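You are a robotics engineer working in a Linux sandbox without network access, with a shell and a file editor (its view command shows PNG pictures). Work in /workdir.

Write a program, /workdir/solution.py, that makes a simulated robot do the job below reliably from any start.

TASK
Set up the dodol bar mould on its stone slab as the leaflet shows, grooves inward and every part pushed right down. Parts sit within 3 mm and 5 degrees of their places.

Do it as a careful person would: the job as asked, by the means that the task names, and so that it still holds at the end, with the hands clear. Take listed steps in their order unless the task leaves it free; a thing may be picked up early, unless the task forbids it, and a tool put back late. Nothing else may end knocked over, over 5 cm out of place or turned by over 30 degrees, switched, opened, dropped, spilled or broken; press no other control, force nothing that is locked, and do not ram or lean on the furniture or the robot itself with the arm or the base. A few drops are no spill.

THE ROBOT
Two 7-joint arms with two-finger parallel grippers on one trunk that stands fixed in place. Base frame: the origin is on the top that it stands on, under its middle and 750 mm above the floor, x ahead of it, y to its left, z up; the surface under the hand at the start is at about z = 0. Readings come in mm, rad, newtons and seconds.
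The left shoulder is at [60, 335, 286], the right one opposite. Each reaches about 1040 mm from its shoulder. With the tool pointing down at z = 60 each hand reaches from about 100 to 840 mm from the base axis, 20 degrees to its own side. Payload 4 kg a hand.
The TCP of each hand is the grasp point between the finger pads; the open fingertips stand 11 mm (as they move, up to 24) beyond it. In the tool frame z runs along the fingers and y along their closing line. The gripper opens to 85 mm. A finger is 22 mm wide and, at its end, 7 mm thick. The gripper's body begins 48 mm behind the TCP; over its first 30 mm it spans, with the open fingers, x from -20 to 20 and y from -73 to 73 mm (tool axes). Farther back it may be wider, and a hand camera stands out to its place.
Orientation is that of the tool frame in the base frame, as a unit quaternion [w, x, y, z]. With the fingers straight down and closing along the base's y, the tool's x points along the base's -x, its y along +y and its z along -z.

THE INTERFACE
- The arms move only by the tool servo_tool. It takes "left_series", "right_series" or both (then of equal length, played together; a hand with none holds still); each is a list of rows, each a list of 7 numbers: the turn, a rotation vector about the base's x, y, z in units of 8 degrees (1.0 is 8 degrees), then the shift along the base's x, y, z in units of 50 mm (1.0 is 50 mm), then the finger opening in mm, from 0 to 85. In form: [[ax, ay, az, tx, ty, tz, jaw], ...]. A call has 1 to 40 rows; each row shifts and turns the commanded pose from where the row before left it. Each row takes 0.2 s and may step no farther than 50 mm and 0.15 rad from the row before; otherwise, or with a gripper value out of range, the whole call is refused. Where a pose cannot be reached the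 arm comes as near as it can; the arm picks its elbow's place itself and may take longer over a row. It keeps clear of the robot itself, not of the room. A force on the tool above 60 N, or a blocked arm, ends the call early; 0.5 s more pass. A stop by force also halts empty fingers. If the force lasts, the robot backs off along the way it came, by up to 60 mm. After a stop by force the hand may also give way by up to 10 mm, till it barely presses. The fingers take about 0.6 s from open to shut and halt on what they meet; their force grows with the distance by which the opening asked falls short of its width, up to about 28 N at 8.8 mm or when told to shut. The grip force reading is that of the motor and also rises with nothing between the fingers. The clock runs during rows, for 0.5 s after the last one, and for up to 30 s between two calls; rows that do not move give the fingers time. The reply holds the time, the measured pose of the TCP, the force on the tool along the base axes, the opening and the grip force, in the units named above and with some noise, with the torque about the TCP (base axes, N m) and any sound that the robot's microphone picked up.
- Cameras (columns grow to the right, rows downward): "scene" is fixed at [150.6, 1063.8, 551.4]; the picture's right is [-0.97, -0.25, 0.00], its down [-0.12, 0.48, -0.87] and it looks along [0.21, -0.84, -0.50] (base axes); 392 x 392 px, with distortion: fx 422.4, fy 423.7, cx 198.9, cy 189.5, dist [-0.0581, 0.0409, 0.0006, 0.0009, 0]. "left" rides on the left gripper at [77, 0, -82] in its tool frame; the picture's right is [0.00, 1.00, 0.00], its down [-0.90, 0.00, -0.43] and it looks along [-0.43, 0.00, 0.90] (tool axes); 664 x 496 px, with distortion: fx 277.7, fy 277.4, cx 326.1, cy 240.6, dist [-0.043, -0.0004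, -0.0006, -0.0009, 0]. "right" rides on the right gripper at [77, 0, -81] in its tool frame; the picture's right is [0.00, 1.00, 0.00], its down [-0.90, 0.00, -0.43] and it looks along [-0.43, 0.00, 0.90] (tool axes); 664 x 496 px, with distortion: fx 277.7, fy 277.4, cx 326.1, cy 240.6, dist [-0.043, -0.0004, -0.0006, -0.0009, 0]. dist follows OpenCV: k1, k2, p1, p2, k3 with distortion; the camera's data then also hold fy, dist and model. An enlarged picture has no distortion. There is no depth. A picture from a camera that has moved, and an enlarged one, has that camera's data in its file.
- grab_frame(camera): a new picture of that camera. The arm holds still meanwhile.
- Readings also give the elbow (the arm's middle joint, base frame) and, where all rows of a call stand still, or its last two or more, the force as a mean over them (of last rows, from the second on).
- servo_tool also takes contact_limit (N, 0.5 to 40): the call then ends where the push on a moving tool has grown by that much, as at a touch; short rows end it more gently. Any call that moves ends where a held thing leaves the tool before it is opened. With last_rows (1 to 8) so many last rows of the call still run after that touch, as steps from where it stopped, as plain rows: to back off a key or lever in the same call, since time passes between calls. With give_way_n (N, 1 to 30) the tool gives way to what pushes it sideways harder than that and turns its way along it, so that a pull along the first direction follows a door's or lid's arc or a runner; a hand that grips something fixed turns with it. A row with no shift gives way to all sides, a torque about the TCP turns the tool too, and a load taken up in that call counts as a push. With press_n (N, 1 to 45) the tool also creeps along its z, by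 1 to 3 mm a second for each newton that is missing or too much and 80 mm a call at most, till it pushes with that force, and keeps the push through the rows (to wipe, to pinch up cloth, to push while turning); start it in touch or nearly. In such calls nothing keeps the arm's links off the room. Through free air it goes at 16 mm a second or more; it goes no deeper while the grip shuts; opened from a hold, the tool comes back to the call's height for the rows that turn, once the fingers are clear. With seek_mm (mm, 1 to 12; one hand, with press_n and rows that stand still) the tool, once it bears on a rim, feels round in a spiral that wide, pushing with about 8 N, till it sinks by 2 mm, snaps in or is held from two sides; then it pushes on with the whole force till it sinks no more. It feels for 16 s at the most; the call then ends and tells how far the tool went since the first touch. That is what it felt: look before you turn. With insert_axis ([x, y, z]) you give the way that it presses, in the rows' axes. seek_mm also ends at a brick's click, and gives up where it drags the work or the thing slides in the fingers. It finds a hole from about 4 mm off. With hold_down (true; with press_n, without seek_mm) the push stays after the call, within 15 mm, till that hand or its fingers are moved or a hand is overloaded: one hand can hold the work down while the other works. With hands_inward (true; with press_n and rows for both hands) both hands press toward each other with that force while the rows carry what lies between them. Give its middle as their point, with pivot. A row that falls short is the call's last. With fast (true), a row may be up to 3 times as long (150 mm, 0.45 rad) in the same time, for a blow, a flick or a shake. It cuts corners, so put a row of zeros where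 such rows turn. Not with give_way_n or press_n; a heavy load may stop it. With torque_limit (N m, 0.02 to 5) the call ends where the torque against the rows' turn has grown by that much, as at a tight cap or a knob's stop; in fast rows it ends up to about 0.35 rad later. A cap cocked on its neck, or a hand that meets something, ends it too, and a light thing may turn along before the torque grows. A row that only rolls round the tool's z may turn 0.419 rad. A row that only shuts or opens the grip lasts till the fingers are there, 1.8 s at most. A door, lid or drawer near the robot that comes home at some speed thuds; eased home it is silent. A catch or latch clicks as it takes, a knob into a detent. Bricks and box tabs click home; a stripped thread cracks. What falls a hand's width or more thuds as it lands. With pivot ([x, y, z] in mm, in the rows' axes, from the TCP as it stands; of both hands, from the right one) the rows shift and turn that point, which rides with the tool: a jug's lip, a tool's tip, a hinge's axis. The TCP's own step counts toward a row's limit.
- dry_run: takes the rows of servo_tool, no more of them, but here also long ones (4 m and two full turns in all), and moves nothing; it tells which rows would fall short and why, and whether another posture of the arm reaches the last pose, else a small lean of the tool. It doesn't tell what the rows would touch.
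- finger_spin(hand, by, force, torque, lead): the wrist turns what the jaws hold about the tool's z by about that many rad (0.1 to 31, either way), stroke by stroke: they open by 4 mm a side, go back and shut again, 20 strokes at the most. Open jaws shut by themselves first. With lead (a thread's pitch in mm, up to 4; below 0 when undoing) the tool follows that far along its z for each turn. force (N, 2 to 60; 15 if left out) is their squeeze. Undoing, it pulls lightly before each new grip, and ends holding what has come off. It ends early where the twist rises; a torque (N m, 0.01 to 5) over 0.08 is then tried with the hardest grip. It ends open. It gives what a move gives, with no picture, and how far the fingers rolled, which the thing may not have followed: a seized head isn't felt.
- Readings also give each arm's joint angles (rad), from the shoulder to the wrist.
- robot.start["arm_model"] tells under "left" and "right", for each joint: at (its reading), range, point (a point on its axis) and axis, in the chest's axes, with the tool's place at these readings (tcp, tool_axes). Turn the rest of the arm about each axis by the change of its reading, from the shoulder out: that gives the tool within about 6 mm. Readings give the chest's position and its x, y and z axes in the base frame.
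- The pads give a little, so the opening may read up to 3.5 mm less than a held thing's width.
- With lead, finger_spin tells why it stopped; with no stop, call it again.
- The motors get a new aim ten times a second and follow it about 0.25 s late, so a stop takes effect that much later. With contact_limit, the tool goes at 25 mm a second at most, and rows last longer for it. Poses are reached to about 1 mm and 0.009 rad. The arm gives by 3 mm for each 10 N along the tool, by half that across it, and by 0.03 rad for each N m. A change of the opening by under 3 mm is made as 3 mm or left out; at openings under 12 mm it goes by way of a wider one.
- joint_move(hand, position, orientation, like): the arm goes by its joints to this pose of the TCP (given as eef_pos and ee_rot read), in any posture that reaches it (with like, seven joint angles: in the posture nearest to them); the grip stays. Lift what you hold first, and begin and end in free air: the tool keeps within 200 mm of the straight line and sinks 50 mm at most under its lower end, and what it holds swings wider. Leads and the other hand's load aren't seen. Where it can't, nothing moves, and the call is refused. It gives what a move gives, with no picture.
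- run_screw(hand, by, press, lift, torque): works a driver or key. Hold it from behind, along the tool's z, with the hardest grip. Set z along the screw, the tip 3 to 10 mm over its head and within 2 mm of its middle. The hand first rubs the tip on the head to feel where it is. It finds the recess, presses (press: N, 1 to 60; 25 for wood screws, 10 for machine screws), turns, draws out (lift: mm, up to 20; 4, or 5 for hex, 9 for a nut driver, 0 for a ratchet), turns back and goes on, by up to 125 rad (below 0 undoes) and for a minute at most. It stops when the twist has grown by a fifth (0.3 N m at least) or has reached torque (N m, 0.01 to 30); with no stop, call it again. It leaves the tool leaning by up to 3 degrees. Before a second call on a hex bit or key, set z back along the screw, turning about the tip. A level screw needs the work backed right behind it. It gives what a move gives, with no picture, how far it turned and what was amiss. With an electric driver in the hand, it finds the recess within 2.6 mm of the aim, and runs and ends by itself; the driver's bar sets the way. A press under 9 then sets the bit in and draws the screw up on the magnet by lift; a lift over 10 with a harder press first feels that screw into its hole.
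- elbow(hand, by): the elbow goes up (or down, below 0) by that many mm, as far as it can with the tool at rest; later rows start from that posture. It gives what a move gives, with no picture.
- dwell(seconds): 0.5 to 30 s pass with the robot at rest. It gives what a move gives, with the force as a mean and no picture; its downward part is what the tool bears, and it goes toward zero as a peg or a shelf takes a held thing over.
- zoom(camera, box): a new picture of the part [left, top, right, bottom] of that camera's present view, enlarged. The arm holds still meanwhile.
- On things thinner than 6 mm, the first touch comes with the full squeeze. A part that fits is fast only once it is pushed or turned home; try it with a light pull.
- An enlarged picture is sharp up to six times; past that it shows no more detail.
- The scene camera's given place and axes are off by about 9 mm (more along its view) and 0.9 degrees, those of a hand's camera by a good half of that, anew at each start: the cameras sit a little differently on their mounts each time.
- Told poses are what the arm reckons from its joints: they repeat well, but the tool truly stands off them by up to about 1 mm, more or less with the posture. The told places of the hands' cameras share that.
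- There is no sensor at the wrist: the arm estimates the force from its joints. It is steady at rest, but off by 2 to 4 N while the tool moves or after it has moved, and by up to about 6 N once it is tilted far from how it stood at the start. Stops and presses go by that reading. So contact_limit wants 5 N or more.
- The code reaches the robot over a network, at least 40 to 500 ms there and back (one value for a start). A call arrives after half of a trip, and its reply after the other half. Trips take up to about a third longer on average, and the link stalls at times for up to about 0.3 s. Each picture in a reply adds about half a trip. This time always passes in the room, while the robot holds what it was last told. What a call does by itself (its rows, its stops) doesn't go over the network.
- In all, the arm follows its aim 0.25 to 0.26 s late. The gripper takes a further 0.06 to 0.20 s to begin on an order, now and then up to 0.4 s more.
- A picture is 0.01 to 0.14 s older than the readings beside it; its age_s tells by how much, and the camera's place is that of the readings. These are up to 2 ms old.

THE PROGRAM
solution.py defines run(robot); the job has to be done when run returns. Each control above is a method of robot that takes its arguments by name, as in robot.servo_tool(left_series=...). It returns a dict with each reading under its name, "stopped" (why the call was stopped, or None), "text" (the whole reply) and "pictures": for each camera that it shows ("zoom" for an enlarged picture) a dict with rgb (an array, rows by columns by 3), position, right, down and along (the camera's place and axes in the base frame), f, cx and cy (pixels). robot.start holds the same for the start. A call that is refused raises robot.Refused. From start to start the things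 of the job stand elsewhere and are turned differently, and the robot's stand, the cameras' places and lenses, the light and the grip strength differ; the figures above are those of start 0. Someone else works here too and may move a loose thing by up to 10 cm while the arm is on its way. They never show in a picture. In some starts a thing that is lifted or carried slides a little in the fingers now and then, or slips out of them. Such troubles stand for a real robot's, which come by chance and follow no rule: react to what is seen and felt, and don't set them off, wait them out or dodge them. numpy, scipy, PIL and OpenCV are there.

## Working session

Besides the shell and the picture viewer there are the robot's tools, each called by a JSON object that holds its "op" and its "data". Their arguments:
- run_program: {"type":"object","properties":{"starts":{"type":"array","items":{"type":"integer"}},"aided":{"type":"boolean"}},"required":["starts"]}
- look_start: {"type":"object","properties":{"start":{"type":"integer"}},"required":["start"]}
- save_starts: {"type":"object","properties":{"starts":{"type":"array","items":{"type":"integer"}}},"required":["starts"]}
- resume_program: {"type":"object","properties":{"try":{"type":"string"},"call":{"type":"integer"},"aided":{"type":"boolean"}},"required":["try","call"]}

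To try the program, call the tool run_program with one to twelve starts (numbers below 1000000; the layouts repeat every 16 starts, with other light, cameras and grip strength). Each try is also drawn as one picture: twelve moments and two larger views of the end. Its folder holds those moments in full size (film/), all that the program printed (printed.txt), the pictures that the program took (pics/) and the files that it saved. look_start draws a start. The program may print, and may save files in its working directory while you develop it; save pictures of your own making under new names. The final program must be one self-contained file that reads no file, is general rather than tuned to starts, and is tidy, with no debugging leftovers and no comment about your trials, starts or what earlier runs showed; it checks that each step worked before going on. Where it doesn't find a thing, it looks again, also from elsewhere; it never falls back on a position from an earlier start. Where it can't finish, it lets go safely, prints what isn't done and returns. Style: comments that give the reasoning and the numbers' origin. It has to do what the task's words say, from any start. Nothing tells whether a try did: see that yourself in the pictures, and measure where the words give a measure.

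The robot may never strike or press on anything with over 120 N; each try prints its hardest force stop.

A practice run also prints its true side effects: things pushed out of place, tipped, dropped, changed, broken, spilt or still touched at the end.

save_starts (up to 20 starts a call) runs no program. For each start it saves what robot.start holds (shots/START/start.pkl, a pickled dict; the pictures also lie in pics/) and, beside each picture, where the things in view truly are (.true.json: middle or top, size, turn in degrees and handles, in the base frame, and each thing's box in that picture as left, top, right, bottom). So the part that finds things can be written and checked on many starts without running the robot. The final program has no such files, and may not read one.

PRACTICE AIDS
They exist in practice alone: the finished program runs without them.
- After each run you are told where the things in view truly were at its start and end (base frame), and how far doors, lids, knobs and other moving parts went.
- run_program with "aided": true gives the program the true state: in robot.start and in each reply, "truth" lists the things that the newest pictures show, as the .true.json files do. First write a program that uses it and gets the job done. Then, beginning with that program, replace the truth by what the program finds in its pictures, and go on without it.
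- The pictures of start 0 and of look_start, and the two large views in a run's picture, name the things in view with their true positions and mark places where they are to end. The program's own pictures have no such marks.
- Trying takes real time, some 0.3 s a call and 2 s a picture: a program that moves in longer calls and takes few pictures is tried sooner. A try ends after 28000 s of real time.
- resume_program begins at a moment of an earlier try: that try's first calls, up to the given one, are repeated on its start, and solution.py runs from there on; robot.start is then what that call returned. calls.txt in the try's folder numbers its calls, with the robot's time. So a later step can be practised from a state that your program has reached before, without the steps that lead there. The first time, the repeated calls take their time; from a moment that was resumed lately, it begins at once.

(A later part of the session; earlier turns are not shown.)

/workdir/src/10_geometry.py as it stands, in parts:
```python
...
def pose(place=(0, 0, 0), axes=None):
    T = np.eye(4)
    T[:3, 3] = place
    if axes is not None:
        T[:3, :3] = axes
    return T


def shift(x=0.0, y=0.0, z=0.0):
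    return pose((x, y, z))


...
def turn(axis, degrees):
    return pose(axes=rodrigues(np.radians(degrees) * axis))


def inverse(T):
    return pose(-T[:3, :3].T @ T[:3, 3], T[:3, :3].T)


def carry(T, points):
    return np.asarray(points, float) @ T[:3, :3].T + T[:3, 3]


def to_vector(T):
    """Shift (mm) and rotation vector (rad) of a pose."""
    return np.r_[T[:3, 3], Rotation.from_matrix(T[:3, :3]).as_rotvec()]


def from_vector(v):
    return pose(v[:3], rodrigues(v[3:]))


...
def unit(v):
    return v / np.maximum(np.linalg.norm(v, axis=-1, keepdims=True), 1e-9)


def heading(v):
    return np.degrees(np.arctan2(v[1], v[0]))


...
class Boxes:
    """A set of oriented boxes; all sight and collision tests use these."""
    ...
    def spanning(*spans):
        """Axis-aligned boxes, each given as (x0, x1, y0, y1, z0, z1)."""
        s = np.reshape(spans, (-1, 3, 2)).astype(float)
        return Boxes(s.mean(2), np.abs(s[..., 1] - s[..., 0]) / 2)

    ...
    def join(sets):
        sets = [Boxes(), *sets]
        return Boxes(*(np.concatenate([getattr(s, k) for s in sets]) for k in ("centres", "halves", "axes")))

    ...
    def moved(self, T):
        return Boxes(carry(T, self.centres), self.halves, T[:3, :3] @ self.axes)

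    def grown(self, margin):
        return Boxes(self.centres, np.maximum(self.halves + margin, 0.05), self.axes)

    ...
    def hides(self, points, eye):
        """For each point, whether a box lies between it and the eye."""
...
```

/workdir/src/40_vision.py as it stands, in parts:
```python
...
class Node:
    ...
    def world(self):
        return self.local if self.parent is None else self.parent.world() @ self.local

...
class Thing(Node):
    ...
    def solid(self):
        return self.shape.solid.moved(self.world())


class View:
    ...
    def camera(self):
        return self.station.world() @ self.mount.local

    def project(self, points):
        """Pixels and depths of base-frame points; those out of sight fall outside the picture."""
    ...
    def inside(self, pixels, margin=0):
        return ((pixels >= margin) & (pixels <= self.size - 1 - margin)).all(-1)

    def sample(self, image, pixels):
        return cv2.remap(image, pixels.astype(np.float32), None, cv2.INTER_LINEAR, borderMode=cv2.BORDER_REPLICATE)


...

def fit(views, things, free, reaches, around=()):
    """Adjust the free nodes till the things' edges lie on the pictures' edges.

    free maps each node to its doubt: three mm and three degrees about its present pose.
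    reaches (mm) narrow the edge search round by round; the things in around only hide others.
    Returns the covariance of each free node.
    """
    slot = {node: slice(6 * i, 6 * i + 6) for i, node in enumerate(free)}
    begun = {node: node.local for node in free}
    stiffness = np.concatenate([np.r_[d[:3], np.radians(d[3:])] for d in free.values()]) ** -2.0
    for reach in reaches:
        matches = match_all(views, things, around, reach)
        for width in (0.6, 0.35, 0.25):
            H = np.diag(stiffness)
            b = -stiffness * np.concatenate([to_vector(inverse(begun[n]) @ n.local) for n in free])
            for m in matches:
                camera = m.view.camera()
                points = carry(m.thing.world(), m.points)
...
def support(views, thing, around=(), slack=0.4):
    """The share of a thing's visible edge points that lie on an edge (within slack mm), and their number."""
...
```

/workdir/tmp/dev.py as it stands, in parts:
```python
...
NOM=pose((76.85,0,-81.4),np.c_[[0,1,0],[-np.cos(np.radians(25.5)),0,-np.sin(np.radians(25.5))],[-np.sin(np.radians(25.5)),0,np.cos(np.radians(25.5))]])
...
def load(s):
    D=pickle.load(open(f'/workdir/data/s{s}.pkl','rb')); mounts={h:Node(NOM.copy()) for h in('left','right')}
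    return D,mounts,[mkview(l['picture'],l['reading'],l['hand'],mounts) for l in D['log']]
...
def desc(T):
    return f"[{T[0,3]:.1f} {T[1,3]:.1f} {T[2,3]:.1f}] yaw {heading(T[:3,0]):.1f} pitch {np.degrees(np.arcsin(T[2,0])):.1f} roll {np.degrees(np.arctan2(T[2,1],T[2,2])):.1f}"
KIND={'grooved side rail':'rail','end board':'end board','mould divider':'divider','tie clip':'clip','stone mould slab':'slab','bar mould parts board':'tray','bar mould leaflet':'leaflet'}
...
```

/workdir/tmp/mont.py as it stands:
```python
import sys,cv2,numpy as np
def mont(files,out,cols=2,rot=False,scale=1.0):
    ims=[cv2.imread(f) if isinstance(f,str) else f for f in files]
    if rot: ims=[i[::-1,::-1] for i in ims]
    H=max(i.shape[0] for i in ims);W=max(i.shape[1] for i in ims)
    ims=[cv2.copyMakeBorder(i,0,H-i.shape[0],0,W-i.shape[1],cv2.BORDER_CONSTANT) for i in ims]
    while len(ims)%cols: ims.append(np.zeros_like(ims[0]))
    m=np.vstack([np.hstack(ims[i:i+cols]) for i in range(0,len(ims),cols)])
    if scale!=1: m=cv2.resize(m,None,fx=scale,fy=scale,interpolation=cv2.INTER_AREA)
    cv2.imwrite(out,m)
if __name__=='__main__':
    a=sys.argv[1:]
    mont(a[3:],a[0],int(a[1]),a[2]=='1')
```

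View /workdir/tmp/a.png

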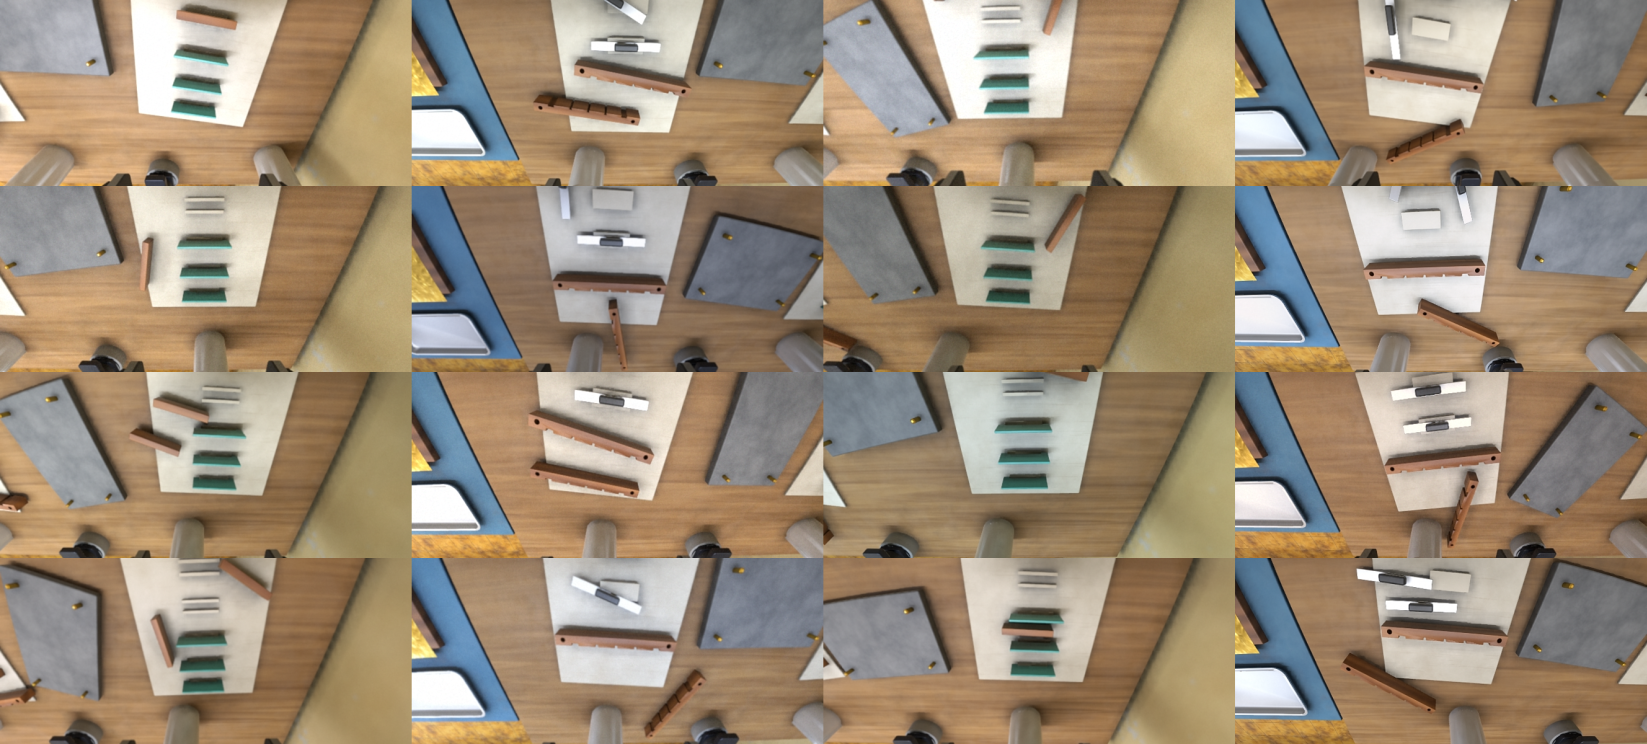

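```bash
cd /workdir && cat > tmp/gt.py <<'E'
exec(open('/workdir/tmp/dev.py').read())
for s in range(16):
    D,M,V=load(s)
    T=[];info=[]
    for t in D['truth']:
        k=KIND[t['name']]
        if k=='leaflet': leaf=t; continue
        T.append(Thing(k,shift(*t['centre'][:2],{'slab':26,'tray':8}.get(k,t['centre'][2]))@turn(Z,t['yaw']+(90 if k=='tray' else 0)))); info.append(t)
    slab=[t for t in T if t.kind=='slab'][0]
    free={slab:(2,2,.5,.1,.1,1),**{m:(5,5,5,1,1,1) for m in M.values()}}
    fit(V,[slab],free,(10,6,3,1.5),T)
    for t,i in zip(T,info):
        if t.kind in('slab','tray'): continue
        base=t.local; best=(-1,None); a=i['tilt']
        opts=[np.eye(4)] if a==0 else [turn(ax,sg*a) for ax in (X,Y) for sg in (1,-1)]
        if a>30: opts+=[turn(Z,90)@turn(X,sg*a) for sg in (1,-1)]
        for o in opts:
            for fl in ((0,180) if t.kind=='rail' else (0,)):
                t.local=base@o@turn(Z,fl)
                fit(V,[t],{t:(2,2,2,2,2,2)},(2,1),T)
                sc=support(V,t,T)[0]
                if sc>best[0]: best=(sc,t.local)
        t.local=best[1]
    free.update({t:(2,2,1,1,1,1) for t in T if t is not slab})
    free.update({v.station:(.5,.5,.5,.05,.05,.05) for v in V})
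    fit(V,T,free,(2,1,1))
    print(s)
    for t,i in zip(T,info):
        sp=support(V,t,T)
        if i['tilt']>0 or sp[0]<.8 or t.kind=='slab': print('   ',t.kind,desc(t.world()),i['centre'],i['tilt'],'%.2f %d'%sp)
    pickle.dump(dict(M={h:m.local for h,m in M.items()},T=[(t.kind,t.local) for t in T],leaf=leaf,st=[v.station.local for v in V]),open(f'data/gt{s}.pkl','wb'))
E
time python tmp/gt.py
cat >> tmp/dev.py <<'E'
def loadgt(s):
    D,M,V=load(s); G=pickle.load(open(f'/workdir/data/gt{s}.pkl','rb'))
    for h in M: M[h].local=G['M'][h]
    for v,st in zip(V,G['st']): v.station.local=st
    return D,M,V,[Thing(k,l) for k,l in G['T']],G['leaf']
E
```

```text
0
    slab [401.8 192.3 26.3] yaw -94.4 pitch 0.1 roll 0.0 [402.0, 192.0, 26.0] 0 0.98 1360
    rail [161.7 503.5 26.8] yaw -52.5 pitch 2.8 roll 2.9 [162.0, 503.0, 27.0] 4 0.96 979
    rail [529.6 462.4 17.0] yaw -92.0 pitch -0.0 roll -69.7 [529.0, 462.0, 17.0] 70 0.91 731
    end board [531.7 -165.1 6.0] yaw 97.7 pitch -0.2 roll 89.9 [532.0, -165.0, 6.0] 90 0.93 355
    clip [383.7 464.8 26.9] yaw -65.9 pitch 1.8 roll 2.9 [384.0, 464.0, 27.0] 4 0.87 558
1
    slab [396.7 -54.8 26.9] yaw -92.6 pitch -0.0 roll 0.0 [396.0, -56.0, 26.0] 0 0.98 1384
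2
    slab [291.3 -46.7 26.2] yaw 13.4 pitch 0.0 roll -0.2 [292.0, -47.0, 26.0] 0 0.99 1480
    clip [392.8 369.4 24.6] yaw -88.5 pitch 1.9 roll 0.1 [392.0, 369.0, 27.0] 2 0.87 435
3
    slab [375.9 -218.8 25.9] yaw 5.3 pitch -0.0 roll -0.0 [377.0, -220.0, 26.0] 0 0.99 1427
    rail [131.7 132.1 25.4] yaw -61.7 pitch 2.2 roll 2.6 [133.0, 131.0, 26.0] 3 0.93 985
4
    slab [380.4 0.1 26.1] yaw -85.4 pitch 0.0 roll 0.1 [381.0, 0.0, 26.0] 0 0.99 1425
    clip [480.9 294.8 24.2] yaw 17.6 pitch -7.4 roll 2.2 [481.0, 294.0, 25.0] 8 0.91 499
5
    slab [296.0 -57.8 26.2] yaw -97.7 pitch -0.0 roll 0.0 [296.0, -59.0, 26.0] 0 0.98 1479
    rail [99.8 235.8 27.3] yaw 8.8 pitch 2.8 roll 0.4 [101.0, 235.0, 27.0] 3 0.95 895
    clip [455.8 333.7 21.2] yaw -3.0 pitch -3.6 roll -2.6 [456.0, 332.0, 21.0] 4 0.91 455
6
    slab [358.0 -239.1 25.8] yaw -173.0 pitch 0.0 roll 0.0 [358.0, -240.0, 26.0] 0 0.99 1427
    rail [141.9 87.2 26.4] yaw 52.4 pitch 2.7 roll -1.1 [143.0, 87.0, 26.0] 3 0.92 872
    clip [492.9 193.0 21.2] yaw 118.4 pitch 3.7 roll 1.2 [493.0, 192.0, 21.0] 4 0.95 433
7
    slab [377.7 -106.2 26.1] yaw -92.1 pitch 0.1 roll -0.0 [378.0, -105.0, 26.0] 0 0.99 1428
    rail [154.1 139.4 26.8] yaw 61.3 pitch 2.4 roll -3.9 [155.0, 140.0, 27.0] 5 0.94 962
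    clip [444.2 169.3 20.6] yaw 19.9 pitch -4.0 roll 1.5 [444.0, 170.0, 21.0] 4 0.91 604
    clip [476.5 253.8 24.3] yaw 159.7 pitch 8.2 roll 2.1 [476.0, 254.0, 25.0] 9 0.92 495
8
    slab [299.7 -64.9 26.6] yaw 9.3 pitch 0.0 roll -0.1 [300.0, -66.0, 26.0] 0 0.98 1512
    clip [448.6 268.4 25.4] yaw -18.7 pitch -8.1 roll -4.9 [448.0, 268.0, 26.0] 9 0.92 515Traceback (most recent call last):
  File "/workdir/tmp/gt.py", line 6, in <module>
    k=KIND[t['name']]
      ~~~~^^^^^^^^^^^
KeyError: 'gift box parts board'

real	0m23.316s
user	0m30.083s
sys	0m0.192s
```

```bash
cd /workdir && python -c "
import pickle
for s in range(16):
    D=pickle.load(open(f'data/s{s}.pkl','rb'))
    for t in D['truth']:
        if not any(k in t['name'] for k in ('mould','rail','end board','clip')): print(s,t)
"; sed -i "s/k=KIND\[t\['name'\]\]$/k=KIND.get(t['name'])\n        if k is None: continue/; s/for s in range(16):/for s in range(9,16):/" tmp/gt.py; python tmp/gt.py
```

```text
9 {'name': 'gift box parts board', 'centre': [355.0, 288.0, -142.0], 'size': [270.0, 310.0, 16.0], 'yaw': -90.0, 'tilt': 0, 'foot_top_z': [-150.0, -134.0]}
9
    slab [358.6 -19.6 25.6] yaw -179.9 pitch 0.0 roll -0.0 [360.0, -20.0, 26.0] 0 0.97 1457
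    end board [512.2 -260.6 26.0] yaw 179.8 pitch 8.1 roll 0.9 [513.0, -261.0, 27.0] 8 0.83 404
    clip [508.8 373.1 20.3] yaw 13.5 pitch -3.7 roll -2.3 [509.0, 372.0, 21.0] 4 0.88 416
10
    slab [405.2 -108.1 26.5] yaw -81.8 pitch 0.0 roll 0.0 [405.0, -109.0, 26.0] 0 0.99 1403
    rail [146.3 214.2 27.7] yaw 161.3 pitch -3.1 roll -0.3 [146.0, 213.0, 28.0] 3 0.94 1004
    clip [378.6 119.4 15.8] yaw -137.0 pitch -0.4 roll -94.1 [379.0, 119.0, 16.0] 96 0.87 743
    clip [460.1 281.4 21.7] yaw 94.7 pitch -4.7 roll 1.7 [459.0, 281.0, 22.0] 5 0.81 369
11
    slab [278.7 -13.4 26.4] yaw -22.0 pitch 0.0 roll -0.1 [280.0, -13.0, 26.0] 0 0.98 1508
    rail [137.8 236.6 28.0] yaw -9.2 pitch 3.3 roll 1.2 [139.0, 236.0, 28.0] 3 0.97 1020
12
    slab [292.0 -71.4 27.2] yaw 159.8 pitch -0.1 roll 0.1 [292.0, -71.0, 26.0] 0 0.98 1508
    clip [450.4 263.7 21.1] yaw 161.8 pitch 3.6 roll -1.0 [449.0, 263.0, 21.0] 4 0.96 526
13
    slab [366.8 -10.9 25.9] yaw -88.2 pitch -0.0 roll -0.1 [368.0, -11.0, 26.0] 0 0.73 1414
    rail [104.5 145.6 22.0] yaw -26.5 pitch -0.2 roll -0.6 [107.0, 146.0, 21.0] 0 0.80 922
    end board [471.2 -399.8 28.2] yaw 167.1 pitch 1.0 roll -0.2 [472.0, -400.0, 29.0] 0 0.47 371
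    end board [466.0 -262.7 28.5] yaw -166.9 pitch -0.9 roll 1.1 [467.0, -263.0, 29.0] 0 0.50 439
    divider [241.0 -331.4 33.6] yaw -85.6 pitch 0.0 roll 2.7 [242.0, -330.0, 34.0] 0 0.64 369
    divider [296.1 -328.9 34.5] yaw -85.5 pitch -0.4 roll 1.2 [297.0, -326.0, 34.0] 0 0.59 482
    divider [351.2 -323.2 34.1] yaw -85.4 pitch 0.1 roll 0.3 [352.0, -322.0, 34.0] 0 0.62 464
    clip [464.2 285.8 26.1] yaw -98.4 pitch -0.4 roll -0.3 [466.0, 286.0, 27.0] 0 0.79 472
    tray [352.5 -319.6 8.3] yaw 4.5 pitch -0.4 roll 0.1 [352.0, -322.0, 10.0] 0 0.45 1129
14
    slab [304.1 -10.1 26.3] yaw 94.0 pitch -0.0 roll -0.0 [304.0, -11.0, 26.0] 0 0.98 1483
15
    slab [335.6 94.7 26.4] yaw -97.2 pitch 0.0 roll 0.0 [336.0, 94.0, 26.0] 0 0.98 1471
    rail [189.2 519.0 27.6] yaw 53.7 pitch 3.2 roll -4.5 [190.0, 518.0, 28.0] 6 0.95 731
    clip [406.2 488.2 21.2] yaw 82.7 pitch -4.4 roll -1.5 [406.0, 488.0, 22.0] 5 0.91 424
```

```bash
cd /workdir && cat > tmp/t4.py <<'E'
exec(open('/workdir/tmp/dev.py').read())
for s in range(16):
    D,M,V=load(s)
    t=[t for t in D['truth'] if 'slab' in t['name']][0]
    slab=Thing('slab',shift(*t['centre'][:2],26)@turn(Z,t['yaw']))
    free={slab:(2,2,.5,.1,.1,1),**{m:(8,8,8,1,1,1) for m in M.values()}}
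    fit(V,[slab],free,(20,14,10,6,3,1.5))
    print(s,'%.2f'%support(V,slab)[0],*[(m.local[:3,3]-NOM[:3,3],np.degrees(to_vector(m.local@inverse(NOM))[3:])) for h,m in M.items()])
E
python tmp/t4.py | sed 's/array//g'
```

```text
0 0.97 (([ 1.67, -0.66, -2.36]), ([ 0.2 ,  0.07, -0.6 ])) (([-6.92,  4.75, -1.84]), ([-0.11,  0.26, -0.14]))
1 0.98 (([  3.89,  -4.02, -11.13]), ([-0.03, -0.19, -0.37])) (([ 0.83, -0.94, -3.56]), ([-0.12,  0.66,  0.11]))
2 0.88 (([-0.73, -2.1 , -5.39]), ([-0.14,  0.37,  0.56])) (([-7.22, -0.29, -3.08]), ([ 0.15, -0.75,  0.87]))
3 0.98 (([  1.04,   2.16, -16.05]), ([ 0.04, -0.01,  0.64])) (([ 2.73, -0.46,  2.12]), ([ 0.11, -0.46,  0.31]))
4 0.97 (([ 5.58, -1.2 , 12.75]), ([-0.52, -0.56,  0.09])) (([-2.39, -1.51, -4.8 ]), ([ 0.03, -0.18,  0.34]))
5 0.98 (([-2.98,  0.27, -5.08]), ([-0.21,  0.51,  0.08])) (([ 1.38, -4.63, -3.05]), ([-0.03, -0.31,  0.4 ]))
6 0.98 (([-1.05,  2.05, -3.08]), ([-0.31,  0.33,  0.21])) (([ 3.39,  0.5 , -8.21]), ([-0.5 ,  0.  , -0.05]))
7 0.99 (([0.35, 2.52, 0.59]), ([-0.13, -0.14, -0.2 ])) (([ 1.26, -2.39,  4.32]), ([-0.5 , -0.27,  0.08]))
8 0.99 (([ 2.18,  1.93, -1.01]), ([-0.05, -0.08,  0.19])) (([  4.87,  -3.  , -13.13]), ([-0.02, -0.02,  0.51]))
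9 0.97 (([ 4.59, -0.03, -4.17]), ([-0.09, -0.14,  0.32])) (([ 0.03, -3.93, -2.14]), ([ 0.11,  0.55, -0.33]))
10 0.96 (([ 2.09, -2.29, -3.01]), ([ 0.43, -0.59, -0.83])) (([-4.84,  1.23, 10.7 ]), ([ 0.62, -0.11,  0.48]))
11 0.98 (([ 0.23,  0.73, -9.01]), ([-0.01,  0.23, -0.38])) (([ 3.42,  0.68, -4.71]), ([-0.55,  0.01, -0.06]))
12 0.97 (([-4.1 ,  1.69,  3.89]), ([-0.13,  0.26, -0.43])) (([-1.32,  1.01, -0.93]), ([-0.64,  0.08,  0.32]))
13 0.87 (([ 3.48,  0.76, -1.29]), ([ 0.23, -0.13,  0.77])) (([-8.74,  3.57,  9.97]), ([-0.24, -0.6 , -0.08]))
14 0.98 (([4.52, 1.19, 2.05]), ([ 0.21, -0.25, -0.47])) (([ 3.58,  5.33, -3.49]), ([-0.21,  0.32, -0.41]))
15 0.98 (([ 1.48, -8.  ,  4.22]), ([ 0.23, -0.02, -0.45])) (([-1.3 ,  7.38,  1.76]), ([ 0.01, -0.35,  0.1 ]))
```

```bash
cd /workdir && python - <<'E'
s=open('src/40_vision.py').read()
s=s.rstrip('\n')+'''


def best_fit(views, thing, free, reaches, around=(), tries=8, enough=0.93):
    """A fit can catch on a neighbouring edge, so it starts anew from elsewhere within the doubt till it is good."""
    begun, best, dice = {node: node.local for node in free}, (-1, None), np.random.default_rng(0)
    for attempt in range(tries):
        for node, doubt in free.items():
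            throw = dice.normal(size=6) * np.r_[doubt[:3], np.radians(doubt[3:])] * (0.8 if attempt else 0)
            node.local = begun[node] @ from_vector(throw)
        fit(views, [thing], free, reaches, around, begun)
        share = support(views, thing, around)[0]
        if share > best[0]:
            best = share, {node: node.local for node in free}
        if share >= enough:
            break
    for node in free:
        node.local = best[1][node]
    return best[0]


'''
s=s.replace("def fit(views, things, free, reaches, around=()):","def fit(views, things, free, reaches, around=(), begun=None):")
s=s.replace("    begun = {node: node.local for node in free}\n    stiffness","    begun = begun or {node: node.local for node in free}\n    stiffness")
s=s.replace("about its present pose.","about its pose in begun, or its present one.")
open('src/40_vision.py','w').write(s)
E
cat > tmp/t4.py <<'E'
exec(open('/workdir/tmp/dev.py').read())
for s in range(16):
    D,M,V=load(s); t0=time.time()
    t=[t for t in D['truth'] if 'slab' in t['name']][0]
    out=[]
    for h,m in M.items():
        slab=Thing('slab',shift(*t['centre'][:2],26)@turn(Z,t['yaw'])@shift(3,-3))
        out.append(best_fit([v for v in V if v.hand==h],slab,{slab:(4,4,.5,.1,.1,1),m:(4,4,8,.5,.5,.5)},(8,5,3,1.5),tries=12,enough=.95))
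    print(s,'%.1f'%(time.time()-t0),np.array(out),*[(m.local[:3,3]-NOM[:3,3],np.degrees(to_vector(m.local@inverse(NOM))[3:])) for h,m in M.items()])
E
python tmp/t4.py | sed 's/array//g'
```

```text
0 0.6 [0.98 0.97] (([ 2.13, -1.15, -2.02]), ([ 0.05,  0.05, -0.51])) (([-5.93,  4.58, -1.79]), ([-0.12,  0.16, -0.24]))
1 0.2 [0.99 0.99] (([ 4.44, -4.51, -9.69]), ([-0.15, -0.25, -0.28])) (([ 1.43, -0.42, -3.04]), ([-0.  ,  0.59,  0.05]))
2 0.2 [0.97 0.99] (([-0.3 , -2.77, -4.05]), ([-0.24,  0.29,  0.4 ])) (([-6.48, -0.95, -2.11]), ([ 0.12, -0.86,  0.64]))
3 0.2 [0.98 0.99] (([  1.02,   1.87, -15.95]), ([-0.  , -0.03,  0.57])) (([ 2.92, -0.75,  2.34]), ([ 0.08, -0.48,  0.25]))
4 0.2 [0.99 0.98] (([ 5.48, -0.99, 12.24]), ([-0.48, -0.52,  0.03])) (([-1.82, -1.5 , -5.37]), ([ 0.01, -0.23,  0.19]))
5 0.2 [0.97 0.99] (([-2.56,  0.31, -4.63]), ([-0.22,  0.45,  0.11])) (([ 1.41, -4.67, -3.48]), ([-0.03, -0.28,  0.42]))
6 0.2 [0.97 1.  ] (([-1.06,  2.01, -3.4 ]), ([-0.31,  0.33,  0.23])) (([ 3.3 ,  0.56, -8.3 ]), ([-0.49,  0.01, -0.06]))
7 0.2 [1.   0.99] (([0.1 , 2.42, 0.5 ]), ([-0.12, -0.09, -0.18])) (([ 1.12, -2.5 ,  4.64]), ([-0.53, -0.27,  0.09]))
8 0.1 [0.96 0.99] (([ 2.45,  1.67, -0.09]), ([-0.1 , -0.11,  0.15])) (([  5.2 ,  -3.23, -12.76]), ([-0.04, -0.05,  0.46]))
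9 0.1 [0.96 1.  ] (([ 4.51, -0.19, -4.47]), ([-0.11, -0.14,  0.28])) (([-0.06, -3.87, -2.62]), ([ 0.11,  0.55, -0.34]))
10 0.1 [0.97 0.98] (([ 2.23, -2.91, -3.7 ]), ([ 0.29, -0.51, -0.84])) (([-4.68,  0.91, 11.36]), ([ 0.61, -0.14,  0.37]))
11 0.2 [0.97 0.99] (([ 0.38,  0.74, -8.49]), ([-0.02,  0.22, -0.36])) (([ 3.53,  0.72, -4.59]), ([-0.54, -0.  , -0.05]))
12 0.1 [0.97 0.98] (([-3.55,  1.67,  4.99]), ([-0.16,  0.22, -0.38])) (([-0.7 ,  1.08,  0.07]), ([-0.61,  0.01,  0.31]))
13 0.4 [0.98 0.98] (([ 1.01, -2.06, -1.19]), ([ 0.13, -0.01,  0.81])) (([-8.94,  3.57,  9.76]), ([-0.24, -0.57, -0.05]))
14 0.1 [0.99 0.98] (([4.58, 1.21, 2.03]), ([ 0.21, -0.25, -0.48])) (([ 3.65,  5.3 , -3.42]), ([-0.21,  0.31, -0.4 ]))
15 0.5 [0.98 0.99] (([ 1.6 , -8.07,  4.51]), ([ 0.2 , -0.04, -0.45])) (([-1.17,  7.36,  1.88]), ([ 0.01, -0.36,  0.1 ]))
```

```bash
cd /workdir && python - <<'E'
s=open('tmp/gt.py').read()
s=s.replace("range(9,16)","range(16)").replace("    fit(V,[slab],free,(10,6,3,1.5),T)\n","    for h,m in M.items(): best_fit([v for v in V if v.hand==h],slab,{slab:(2,2,.5,.1,.1,1),m:(4,4,8,.5,.5,.5)},(8,5,3,1.5),T,12,.95)\n    fit(V,[slab],free,(3,1.5),T)\n").replace("if i['tilt']>0 or sp[0]<.8 or t.kind=='slab'","if sp[0]<.85").replace("    print(s)\n","").replace("print('   ',t.kind","print(s,t.kind")
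open('tmp/gt.py','w').write(s)
E
python tmp/gt.py
cat > tmp/t5.py <<'E'
exec(open('/workdir/tmp/dev.py').read())
rng=np.random.default_rng(0)
rows={}
def faces(span,n):
    b=Boxes.spanning(span); h=b.halves[0]; P=[];N=[]
    for k in range(3):
        for s in(1,-1):
            p=rng.uniform(-1,1,(n,3))*np.maximum(h-2,0); p[:,k]=s*h[k]; P.append(p+b.centres[0]); N.append(np.tile(s*np.eye(3)[k],(n,1)))
    return np.vstack(P),np.vstack(N)
MAT={'rail':[('wood',(-120,120,-10,10,-21,21))],'end board':[('wood',(-49,49,-6,6,-21,21))],'divider':[('teal',(-49,49,-2,2,-14,26))],
 'clip':[('dark',(-22,22,-6,6,-1,17)),('steel',(-66,66,-7.8,7.8,-5,-1))],'slab':[('slab',(-130,130,-85,85,-26,0))],'tray':[('tray',(-155,155,-135,135,-8,0))]}
for s in range(16):
    D,M,V,T,leaf=loadgt(s)
    cores=Boxes.join(t.shape.core.moved(t.world()) for t in T); fat=Boxes.join(t.solid().grown(3) for t in T)
    sy=[t for t in T if t.kind=='slab'][0].local[1,3]
    for vi,v in enumerate(V):
        eye=v.camera()[:3,3]
        P=np.c_[rng.uniform(100,490,1500),rng.uniform(sy-500,sy+450,1500),np.full(1500,0.)]
        px,_=v.project(P); ok=v.inside(px,3)&~(fat+v.blockers).hides(P,eye)
        if ok.sum()<20: print('few table',s,vi,ok.sum()); continue
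        c=v.sample(v.smooth,px[ok][None])[0]; ref=np.median(c,0)
        rows.setdefault('table',[]).append(np.c_[c,np.tile(ref,(len(c),1)),np.ones(len(c)),np.full(len(c),s)][:60])
        for t in T:
            for name,span in MAT[t.kind]:
                p,n=faces(span,10); p=carry(t.world(),p); n=n@t.world()[:3,:3].T
                px,_=v.project(p); ok=v.inside(px,3)&((unit(eye-p)*n).sum(1)>.35)&~(cores+v.blockers).hides(p+.3*n,eye)
                if name in('steel','tray'): ok&=n[:,2]>.5
                if ok.any():
                    c=v.sample(v.smooth,px[ok][None])[0]; rows.setdefault(name,[]).append(np.c_[c,np.tile(ref,(len(c),1)),n[ok,2],np.full(len(c),s)])
rows={k:np.vstack(r) for k,r in rows.items()}
pickle.dump(rows,open('tmp/col.pkl','wb'))
for k,r in rows.items():
    L=np.log(r[:,:3]+8)-np.log(r[:,3:6]+8)
    for nm,sel in (('top',r[:,6]>.5),('side',r[:,6]<=.5)):
        if sel.any(): print(k,nm,sel.sum(),'R-G',np.percentile((L[:,0]-L[:,1])[sel],[1,10,50,90,99]),'G-B',np.percentile((L[:,1]-L[:,2])[sel],[1,10,50,90,99]),'G',np.percentile(L[:,1][sel],[1,10,50,90,99]))
r=rows['table']; L=np.log(r[:,3:6]+8)
print('ref',np.percentile(L[:,0]-L[:,1],[0,1,10,50,90,99,100]),np.percentile(L[:,1]-L[:,2],[0,1,10,50,90,99,100]),np.percentile(r[:,4],[0,1,10,50,90,99,100]))
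cols={'table':(0,160,255),'wood':(0,0,200),'teal':(120,180,0),'dark':(0,0,0),'steel':(255,0,255),'slab':(255,0,0),'tray':(180,180,180)}
a=np.full((700,700,3),255,np.uint8); b=a.copy()
for k,r in rows.items():
    r=r[rng.permutation(len(r))[:5000]]; L=np.log(r[:,:3]+8)-np.log(r[:,3:6]+8)
    x=np.clip(((L[:,0]-L[:,1])+1.4)*350,0,699).astype(int); y=np.clip((.6-(L[:,1]-L[:,2]))*500,0,699).astype(int); a[y,x]=cols[k]
    y=np.clip((1.2-L[:,1])*200,0,699).astype(int); b[y,x]=cols[k]
cv2.imwrite('tmp/a.png',np.hstack([a,b]))
E
python tmp/t5.py
```

```text
2 divider [233.4 -312.1 34.8] yaw -89.8 pitch 1.0 roll -0.4 [235.0, -312.0, 34.0] 0 0.84 499
9 end board [512.2 -260.6 25.9] yaw 179.8 pitch 8.1 roll 0.8 [513.0, -261.0, 27.0] 8 0.84 404
10 end board [511.4 -363.3 21.5] yaw 88.9 pitch -0.1 roll 0.0 [512.0, -363.0, 21.0] 0 0.81 383
10 clip [460.1 281.4 21.6] yaw 94.7 pitch -4.7 roll 1.7 [459.0, 281.0, 22.0] 5 0.81 369
11 divider [236.2 -348.7 34.6] yaw -85.4 pitch 0.4 roll -0.0 [238.0, -348.0, 34.0] 0 0.84 454
12 divider [190.8 -387.8 36.5] yaw -88.3 pitch 2.0 roll -1.4 [191.0, -387.0, 34.0] 0 0.84 416
13 divider [240.7 -332.0 34.6] yaw -85.9 pitch 0.7 roll -0.1 [242.0, -330.0, 34.0] 0 0.81 427
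13 divider [295.8 -327.9 34.1] yaw -86.0 pitch 0.9 roll -0.3 [297.0, -326.0, 34.0] 0 0.83 487
13 clip [464.7 285.4 25.2] yaw -98.5 pitch -0.1 roll -0.0 [466.0, 286.0, 27.0] 0 0.84 448
table top 17280 R-G [-0.06 -0.03 -0.    0.03  0.05] G-B [-0.11 -0.05  0.    0.05  0.1 ] G [-0.47 -0.2   0.    0.13  0.23]
slab top 2026 R-G [-0.27 -0.26 -0.24 -0.22 -0.17] G-B [-0.38 -0.35 -0.33 -0.3  -0.23] G [-0.41 -0.12  0.06  0.18  0.33]
slab side 944 R-G [-0.23 -0.2  -0.13 -0.06 -0.02] G-B [-0.33 -0.29 -0.17 -0.07 -0.03] G [-1.14 -1.   -0.76 -0.54 -0.4 ]
wood top 6738 R-G [-0.06  0.02  0.1   0.17  0.2 ] G-B [-0.21 -0.14 -0.01  0.12  0.19] G [-0.7  -0.33 -0.07  0.13  0.29]
wood side 6111 R-G [-0.13  0.04  0.14  0.22  0.28] G-B [-0.18 -0.05  0.09  0.24  0.35] G [-1.21 -0.92 -0.69 -0.43 -0.14]
teal top 5418 R-G [-0.76 -0.66 -0.53 -0.38 -0.2 ] G-B [-0.31 -0.28 -0.24 -0.18 -0.09] G [-0.04  0.13  0.29  0.4   0.47]
teal side 4682 R-G [-0.84 -0.76 -0.6  -0.41 -0.32] G-B [-0.27 -0.25 -0.21 -0.13 -0.09] G [-0.66 -0.41 -0.13  0.06  0.16]
tray top 2952 R-G [-0.3  -0.22 -0.2  -0.17 -0.11] G-B [-0.3  -0.27 -0.23 -0.19 -0.13] G [-0.6   0.13  0.45  0.58  0.68]
dark top 3275 R-G [-0.27 -0.26 -0.22 -0.15 -0.04] G-B [-0.37 -0.35 -0.3  -0.2  -0.07] G [-0.73 -0.59 -0.32 -0.    0.24]
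dark side 2472 R-G [-0.25 -0.23 -0.2  -0.15 -0.05] G-B [-0.34 -0.3  -0.24 -0.18 -0.04] G [-1.34 -1.13 -0.82 -0.27  0.09]
steel top 2264 R-G [-0.27 -0.24 -0.21 -0.17 -0.12] G-B [-0.35 -0.32 -0.28 -0.22 -0.14] G [-0.46  0.04  0.4   0.74  0.86]
ref [0.14 0.14 0.17 0.22 0.26 0.31 0.33] [0.19 0.2  0.23 0.29 0.34 0.37 0.38] [ 88.08  88.54 103.08 118.8  142.73 159.06 167.38]
```

View /workdir/tmp/a.png

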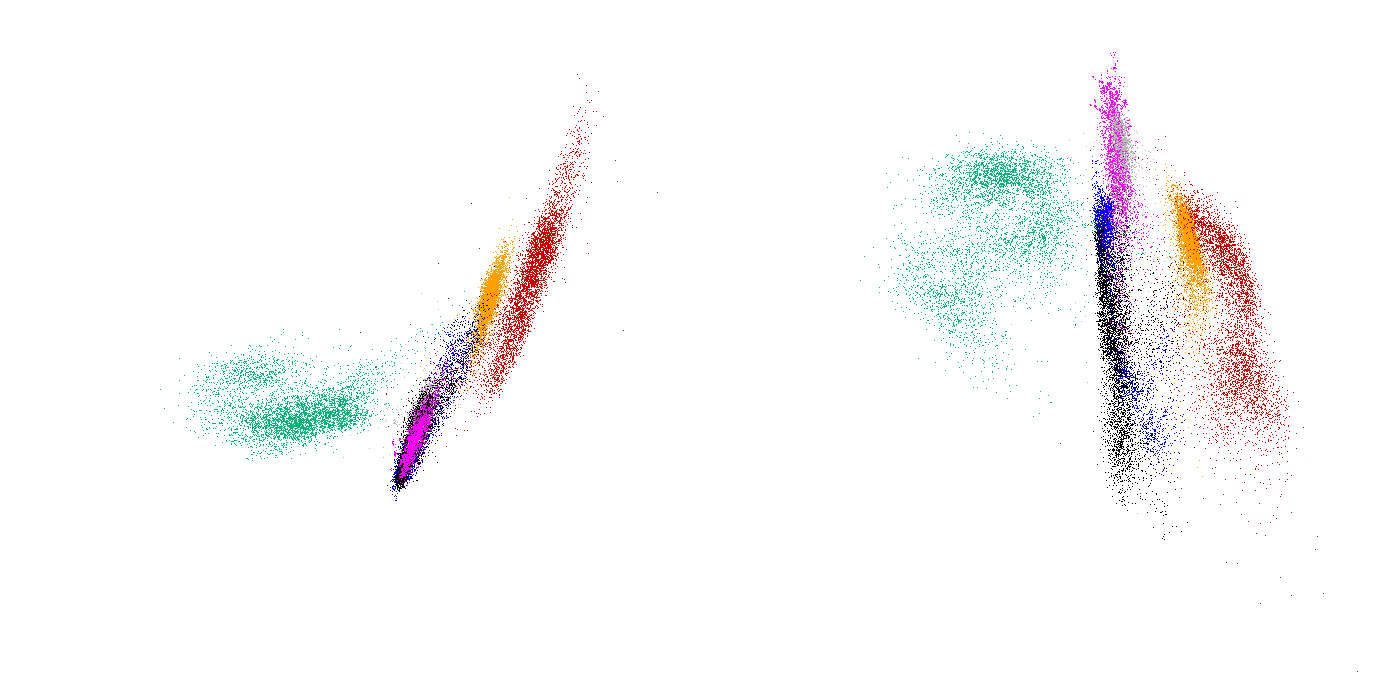

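```bash
cd /workdir && cat > tmp/t6.py <<'E'
exec(open('/workdir/tmp/dev.py').read())
rng=np.random.default_rng(0)
for s in range(0,16,2):
    D,M,V,T,leaf=loadgt(s); fat=Boxes.join(t.solid().grown(3) for t in T)
    sy=[t for t in T if t.kind=='slab'][0].local[1,3]
    for h in M:
        R=[]
        for v in V:
            if v.hand!=h: continue
            eye=v.camera()[:3,3]
            P=np.c_[rng.uniform(100,490,3000),rng.uniform(sy-500,sy+450,3000),np.full(3000,0.)]
            px,_=v.project(P); ok=v.inside(px,3)&~(fat+v.blockers).hides(P,eye)
            L=np.log(v.sample(v.smooth,px[ok][None])[0]+8); a=L[:,0]-L[:,1]; b=L[:,1]-L[:,2]
            R.append(np.median(np.c_[a-.37*b,b,L[:,1]],0))
        R=np.array(R); print(s,h,'u',(R[:,0]*1000).round(),'b',(R[:,1]*100).round(),'g',(R[:,2]*100).round()-400)
E
python tmp/t6.py
```

```text
0 left u [103. 103. 100. 105. 104. 102. 106. 105. 105.] b [24. 24. 19. 26. 27. 27. 24. 26. 27.] g [91. 92. 88. 84. 83. 86. 87. 81. 82.]
0 right u [115. 111. 113. 112. 118. 114. 112. 112. 112.] b [28. 28. 27. 28. 28. 30. 29. 30. 28.] g [105. 104. 105. 113. 109. 105. 111. 112. 106.]
2 left u [72. 67. 71. 72. 76. 74. 82. 78. 84.] b [22. 20. 19. 23. 26. 25. 23. 24. 27.] g [88. 94. 90. 86. 78. 75. 74. 78. 62.]
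2 right u [104. 106. 103. 104. 109. 112. 112. 104. 104.] b [26. 27. 26. 27. 32. 32. 31. 26. 28.] g [101.  95. 117. 107.  93.  94.  90. 106.  95.]
4 left u [127. 122. 120. 121. 121. 122. 119. 123. 124.] b [34. 33. 29. 35. 36. 36. 32. 35. 36.] g [ 80.  95. 101.  91.  83.  92.  94.  92.  90.]
4 right u [115. 117. 108. 109. 119. 123. 112. 108. 104.] b [31. 32. 30. 31. 33. 34. 32. 33. 30.] g [ 82.  82. 102. 105.  77.  73.  89.  93. 103.]
6 left u [115. 108. 112. 111. 112. 112. 114. 115. 115.] b [31. 26. 26. 30. 32. 31. 29. 30. 33.] g [71. 93. 81. 69. 68. 78. 78. 67. 56.]
6 right u [111. 113. 111. 111. 115. 116. 114. 107. 107.] b [33. 33. 33. 34. 36. 37. 35. 35. 34.] g [73. 77. 81. 75. 72. 87. 77. 79. 87.]
8 left u [115. 112. 112. 114. 115. 115. 117. 116. 120.] b [31. 27. 27. 31. 33. 31. 30. 31. 33.] g [79. 77. 82. 78. 81. 84. 70. 80. 69.]
8 right u [101. 105.  98. 102. 105. 105. 112. 103.  97.] b [29. 31. 30. 31. 30. 31. 33. 32. 32.] g [106.  88. 101.  98.  95.  86.  78.  92. 102.]
10 left u [90. 90. 88. 90. 88. 87. 89. 90. 90.] b [29. 27. 23. 30. 31. 30. 27. 30. 30.] g [76. 80. 85. 77. 73. 79. 78. 76. 78.]
10 right u [71. 73. 67. 69. 75. 78. 73. 68. 63.] b [26. 27. 26. 27. 29. 31. 28. 28. 27.] g [78. 79. 91. 88. 82. 73. 74. 83. 97.]
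12 left u [102. 102. 105. 100. 103. 103. 104. 103. 106.] b [31. 26. 30. 31. 34. 32. 31. 30. 34.] g [74. 83. 79. 86. 72. 69. 71. 80. 71.]
12 right u [125. 122. 123. 122. 136. 130. 130. 120. 118.] b [27. 30. 31. 30. 35. 33. 33. 31. 33.] g [ 95.  93.  93.  89.  82.  87.  95. 100. 101.]
14 left u [101.  99.  96. 101. 100. 102. 102. 102. 104.] b [30. 29. 25. 30. 32. 31. 29. 31. 32.] g [84. 89. 88. 88. 80. 80. 91. 79. 86.]
14 right u [131. 131. 125. 127. 135. 136. 136. 130. 124.] b [28. 30. 28. 30. 29. 30. 32. 32. 30.] g [ 85.  97. 101.  92.  83.  80.  77.  83. 105.]
```

```bash
cd /workdir && cat > tmp/t7.py <<'E'
exec(open('/workdir/tmp/dev.py').read())
# leaflet and rests: look at a few views
D,M,V,T,leaf=loadgt(0); print(leaf)
D2,M2,V2,T2,leaf2=loadgt(7); print(leaf2)
mont([V[i].rgb[::-1,::-1,::-1] for i in (0,1)]+[V2[i].rgb[::-1,::-1,::-1] for i in (0,1)],'tmp/a.png',2)
for s in range(16):
    D,M,V,T,leaf=loadgt(s); sl=[t for t in T if t.kind=='slab'][0]
    print(s,leaf['centre'],leaf['yaw'],'slab',sl.local[:2,3].round(),[ (t.local[:2,3].round().tolist(),round(heading(t.local[:3,0]))) for t in T if t.kind=='tray'], [D['start'][h+'_eef_pos'] for h in M])
E
python tmp/t7.py
```

```text
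{'name': 'bar mould leaflet', 'centre': [637.0, 269.0, 133.0], 'size': [420.0, 193.0, 265.0], 'yaw': -92.0, 'tilt': 0, 'foot_top_z': [0.0, 265.0]}
{'name': 'bar mould leaflet', 'centre': [639.0, -154.0, 133.0], 'size': [420.0, 193.0, 265.0], 'yaw': -91.0, 'tilt': 0, 'foot_top_z': [0.0, 265.0]}
0 [637.0, 269.0, 133.0] -92.0 slab [402. 192.] [([345.0, 488.0], 0), ([344.0, -121.0], -9)] [[419.2, 522.8, 311.3], [376.1, 7.2, 337.4]]
1 [625.0, 2.0, 133.0] -89.0 slab [397. -55.] [([350.0, -361.0], 1), ([316.0, 237.0], -1)] [[364.3, 94.0, 343.7], [484.5, -246.2, 283.1]]
2 [625.0, 22.0, 133.0] -90.0 slab [291. -47.] [([344.0, -312.0], 0), ([321.0, 333.0], -10)] [[421.8, 181.9, 310.7], [493.6, -226.3, 278.7]]
3 [630.0, -213.0, 133.0] -90.0 slab [ 376. -219.] [([361.0, -555.0], 0), ([342.0, 110.0], -9)] [[541.6, -42.6, 292.3], [368.7, -553.9, 341.2]]
4 [641.0, -40.0, 133.0] -90.0 slab [380.   0.] [([344.0, -312.0], 0), ([330.0, 317.0], -4)] [[435.0, 149.8, 331.1], [418.0, -191.7, 339.2]]
5 [588.0, -48.0, 133.0] -88.0 slab [296. -58.] [([312.0, -368.0], 0), ([298.0, 258.0], -3)] [[368.5, 73.9, 343.1], [442.1, -315.7, 311.6]]
6 [634.0, -224.0, 133.0] -89.0 slab [ 358. -239.] [([336.0, 147.0], 12), ([348.0, -522.0], -4)] [[374.2, -40.0, 261.1], [429.3, -469.1, 348.1]]
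7 [639.0, -154.0, 133.0] -91.0 slab [ 378. -106.] [([344.0, -448.0], 1), ([329.0, 230.0], 2)] [[542.1, 32.0, 330.1], [410.3, -356.7, 333.8]]
8 [626.0, -12.0, 133.0] -88.0 slab [300. -65.] [([307.0, 291.0], -8), ([348.0, -403.0], -3)] [[446.2, 110.4, 264.3], [455.8, -295.7, 349.1]]
9 [636.0, 14.0, 133.0] -90.0 slab [359. -20.] [([344.0, -312.0], 0), ([344.0, 301.0], -8)] [[429.5, 163.9, 286.4], [492.4, -230.4, 247.6]]
10 [634.0, -43.0, 133.0] -92.0 slab [ 405. -108.] [([344.0, -412.0], 0), ([328.0, 207.0], -9)] [[453.6, 75.1, 357.3], [434.7, -326.5, 303.8]]
11 [636.0, -15.0, 133.0] -88.0 slab [279. -13.] [([346.0, -339.0], 5), ([302.0, 292.0], 7)] [[449.1, 97.3, 278.2], [490.1, -235.3, 314.0]]
12 [588.0, -44.0, 133.0] -90.0 slab [292. -71.] [([287.0, 230.0], -1), ([302.0, -384.0], 1)] [[454.6, 69.9, 256.2], [486.3, -405.5, 306.0]]
13 [632.0, -41.0, 133.0] -91.0 slab [367. -12.] [([351.0, -323.0], 4), ([332.0, 296.0], -4)] [[404.5, 216.4, 317.9], [430.1, -163.8, 270.6]]
14 [637.0, -3.0, 133.0] -90.0 slab [304. -10.] [([348.0, 300.0], 7), ([352.0, -347.0], -1)] [[438.1, 140.4, 282.4], [500.9, -209.6, 291.0]]
15 [627.0, 113.0, 133.0] -91.0 slab [336.  95.] [([345.0, -212.0], 0), ([347.0, 396.0], -4)] [[410.7, 356.6, 344.9], [448.8, -101.0, 275.6]]
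```

View /workdir/tmp/a.png

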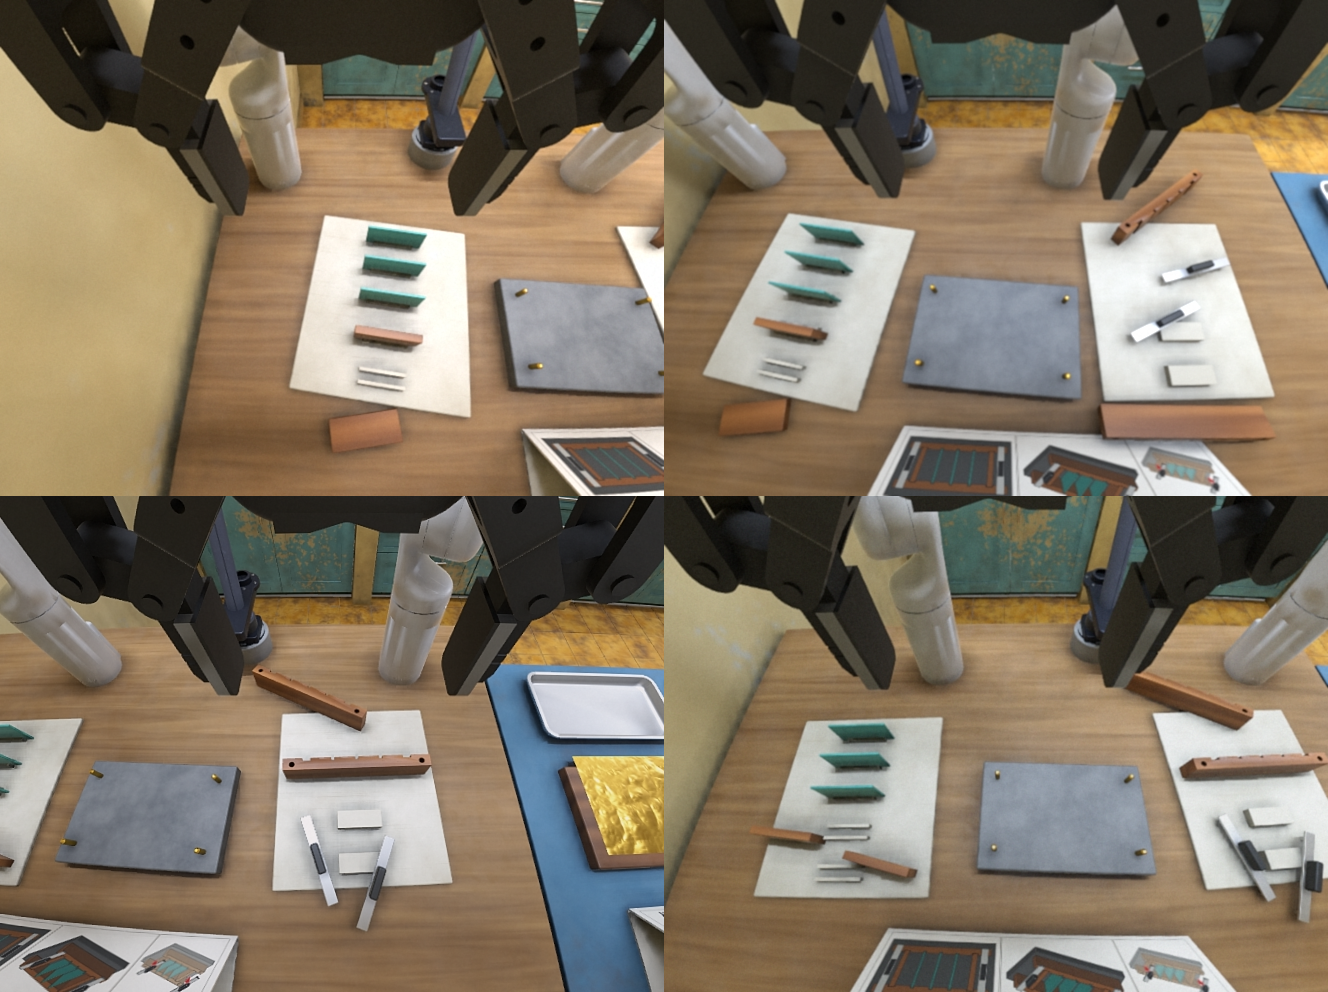

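```bash
cd /workdir && cat >> tmp/dev.py <<'E'
def ortho(V,T,hx,hy,k=2,grid=20):
    xs=np.arange(-hx,hx,1/k); ys=np.arange(hy,-hy,-1/k); gx,gy=np.meshgrid(xs,ys); P=carry(T,np.stack([gx,gy,0*gx],-1)); out=[]
    for v in V:
        px,_=v.project(P); im=v.sample(v.rgb.astype(np.float32),px); im[~v.inside(px)|(px[...,1]>290)&(np.abs(px[...,0]-326)>70)|(px[...,1]>420)]=np.nan; out.append(im)
    import warnings
    with warnings.catch_warnings():
        warnings.simplefilter('ignore'); im=np.nan_to_num(np.nanmedian(out,0)).astype(np.uint8)[:,:,::-1].copy()
    if grid:
        for x in range(-int(hx//grid)*grid,int(hx),grid): cv2.line(im,(int((x+hx)*k),0),(int((x+hx)*k),8 if x%100 else 25),(0,0,255),1)
        for y in range(-int(hy//grid)*grid,int(hy),grid): cv2.line(im,(0,int((hy-y)*k)),(8 if y%100 else 25,int((hy-y)*k)),(0,0,255),1)
    return im
E
cat > tmp/t7.py <<'E'
exec(open('/workdir/tmp/dev.py').read())
D,M,V,T,leaf=loadgt(7)
tr=sorted([t for t in T if t.kind=='tray'],key=lambda t:t.local[1,3])
ims=[ortho([v for v in V if v.hand=='right'][:6],tr[0].local@shift(z=11),160,60,4),ortho([v for v in V if v.hand=='left'][:6],tr[1].local@shift(z=14),160,60,4)]
L=shift(leaf['centre'][0],leaf['centre'][1],133)@turn(Z,leaf['yaw'])@shift(0,-96+67.4,0)@turn(X,63)
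ims.append(ortho(V,L,240,170,1.5))
mont(ims,'tmp/a.png',1)
E
python tmp/t7.py
```

```text
(no output)
```

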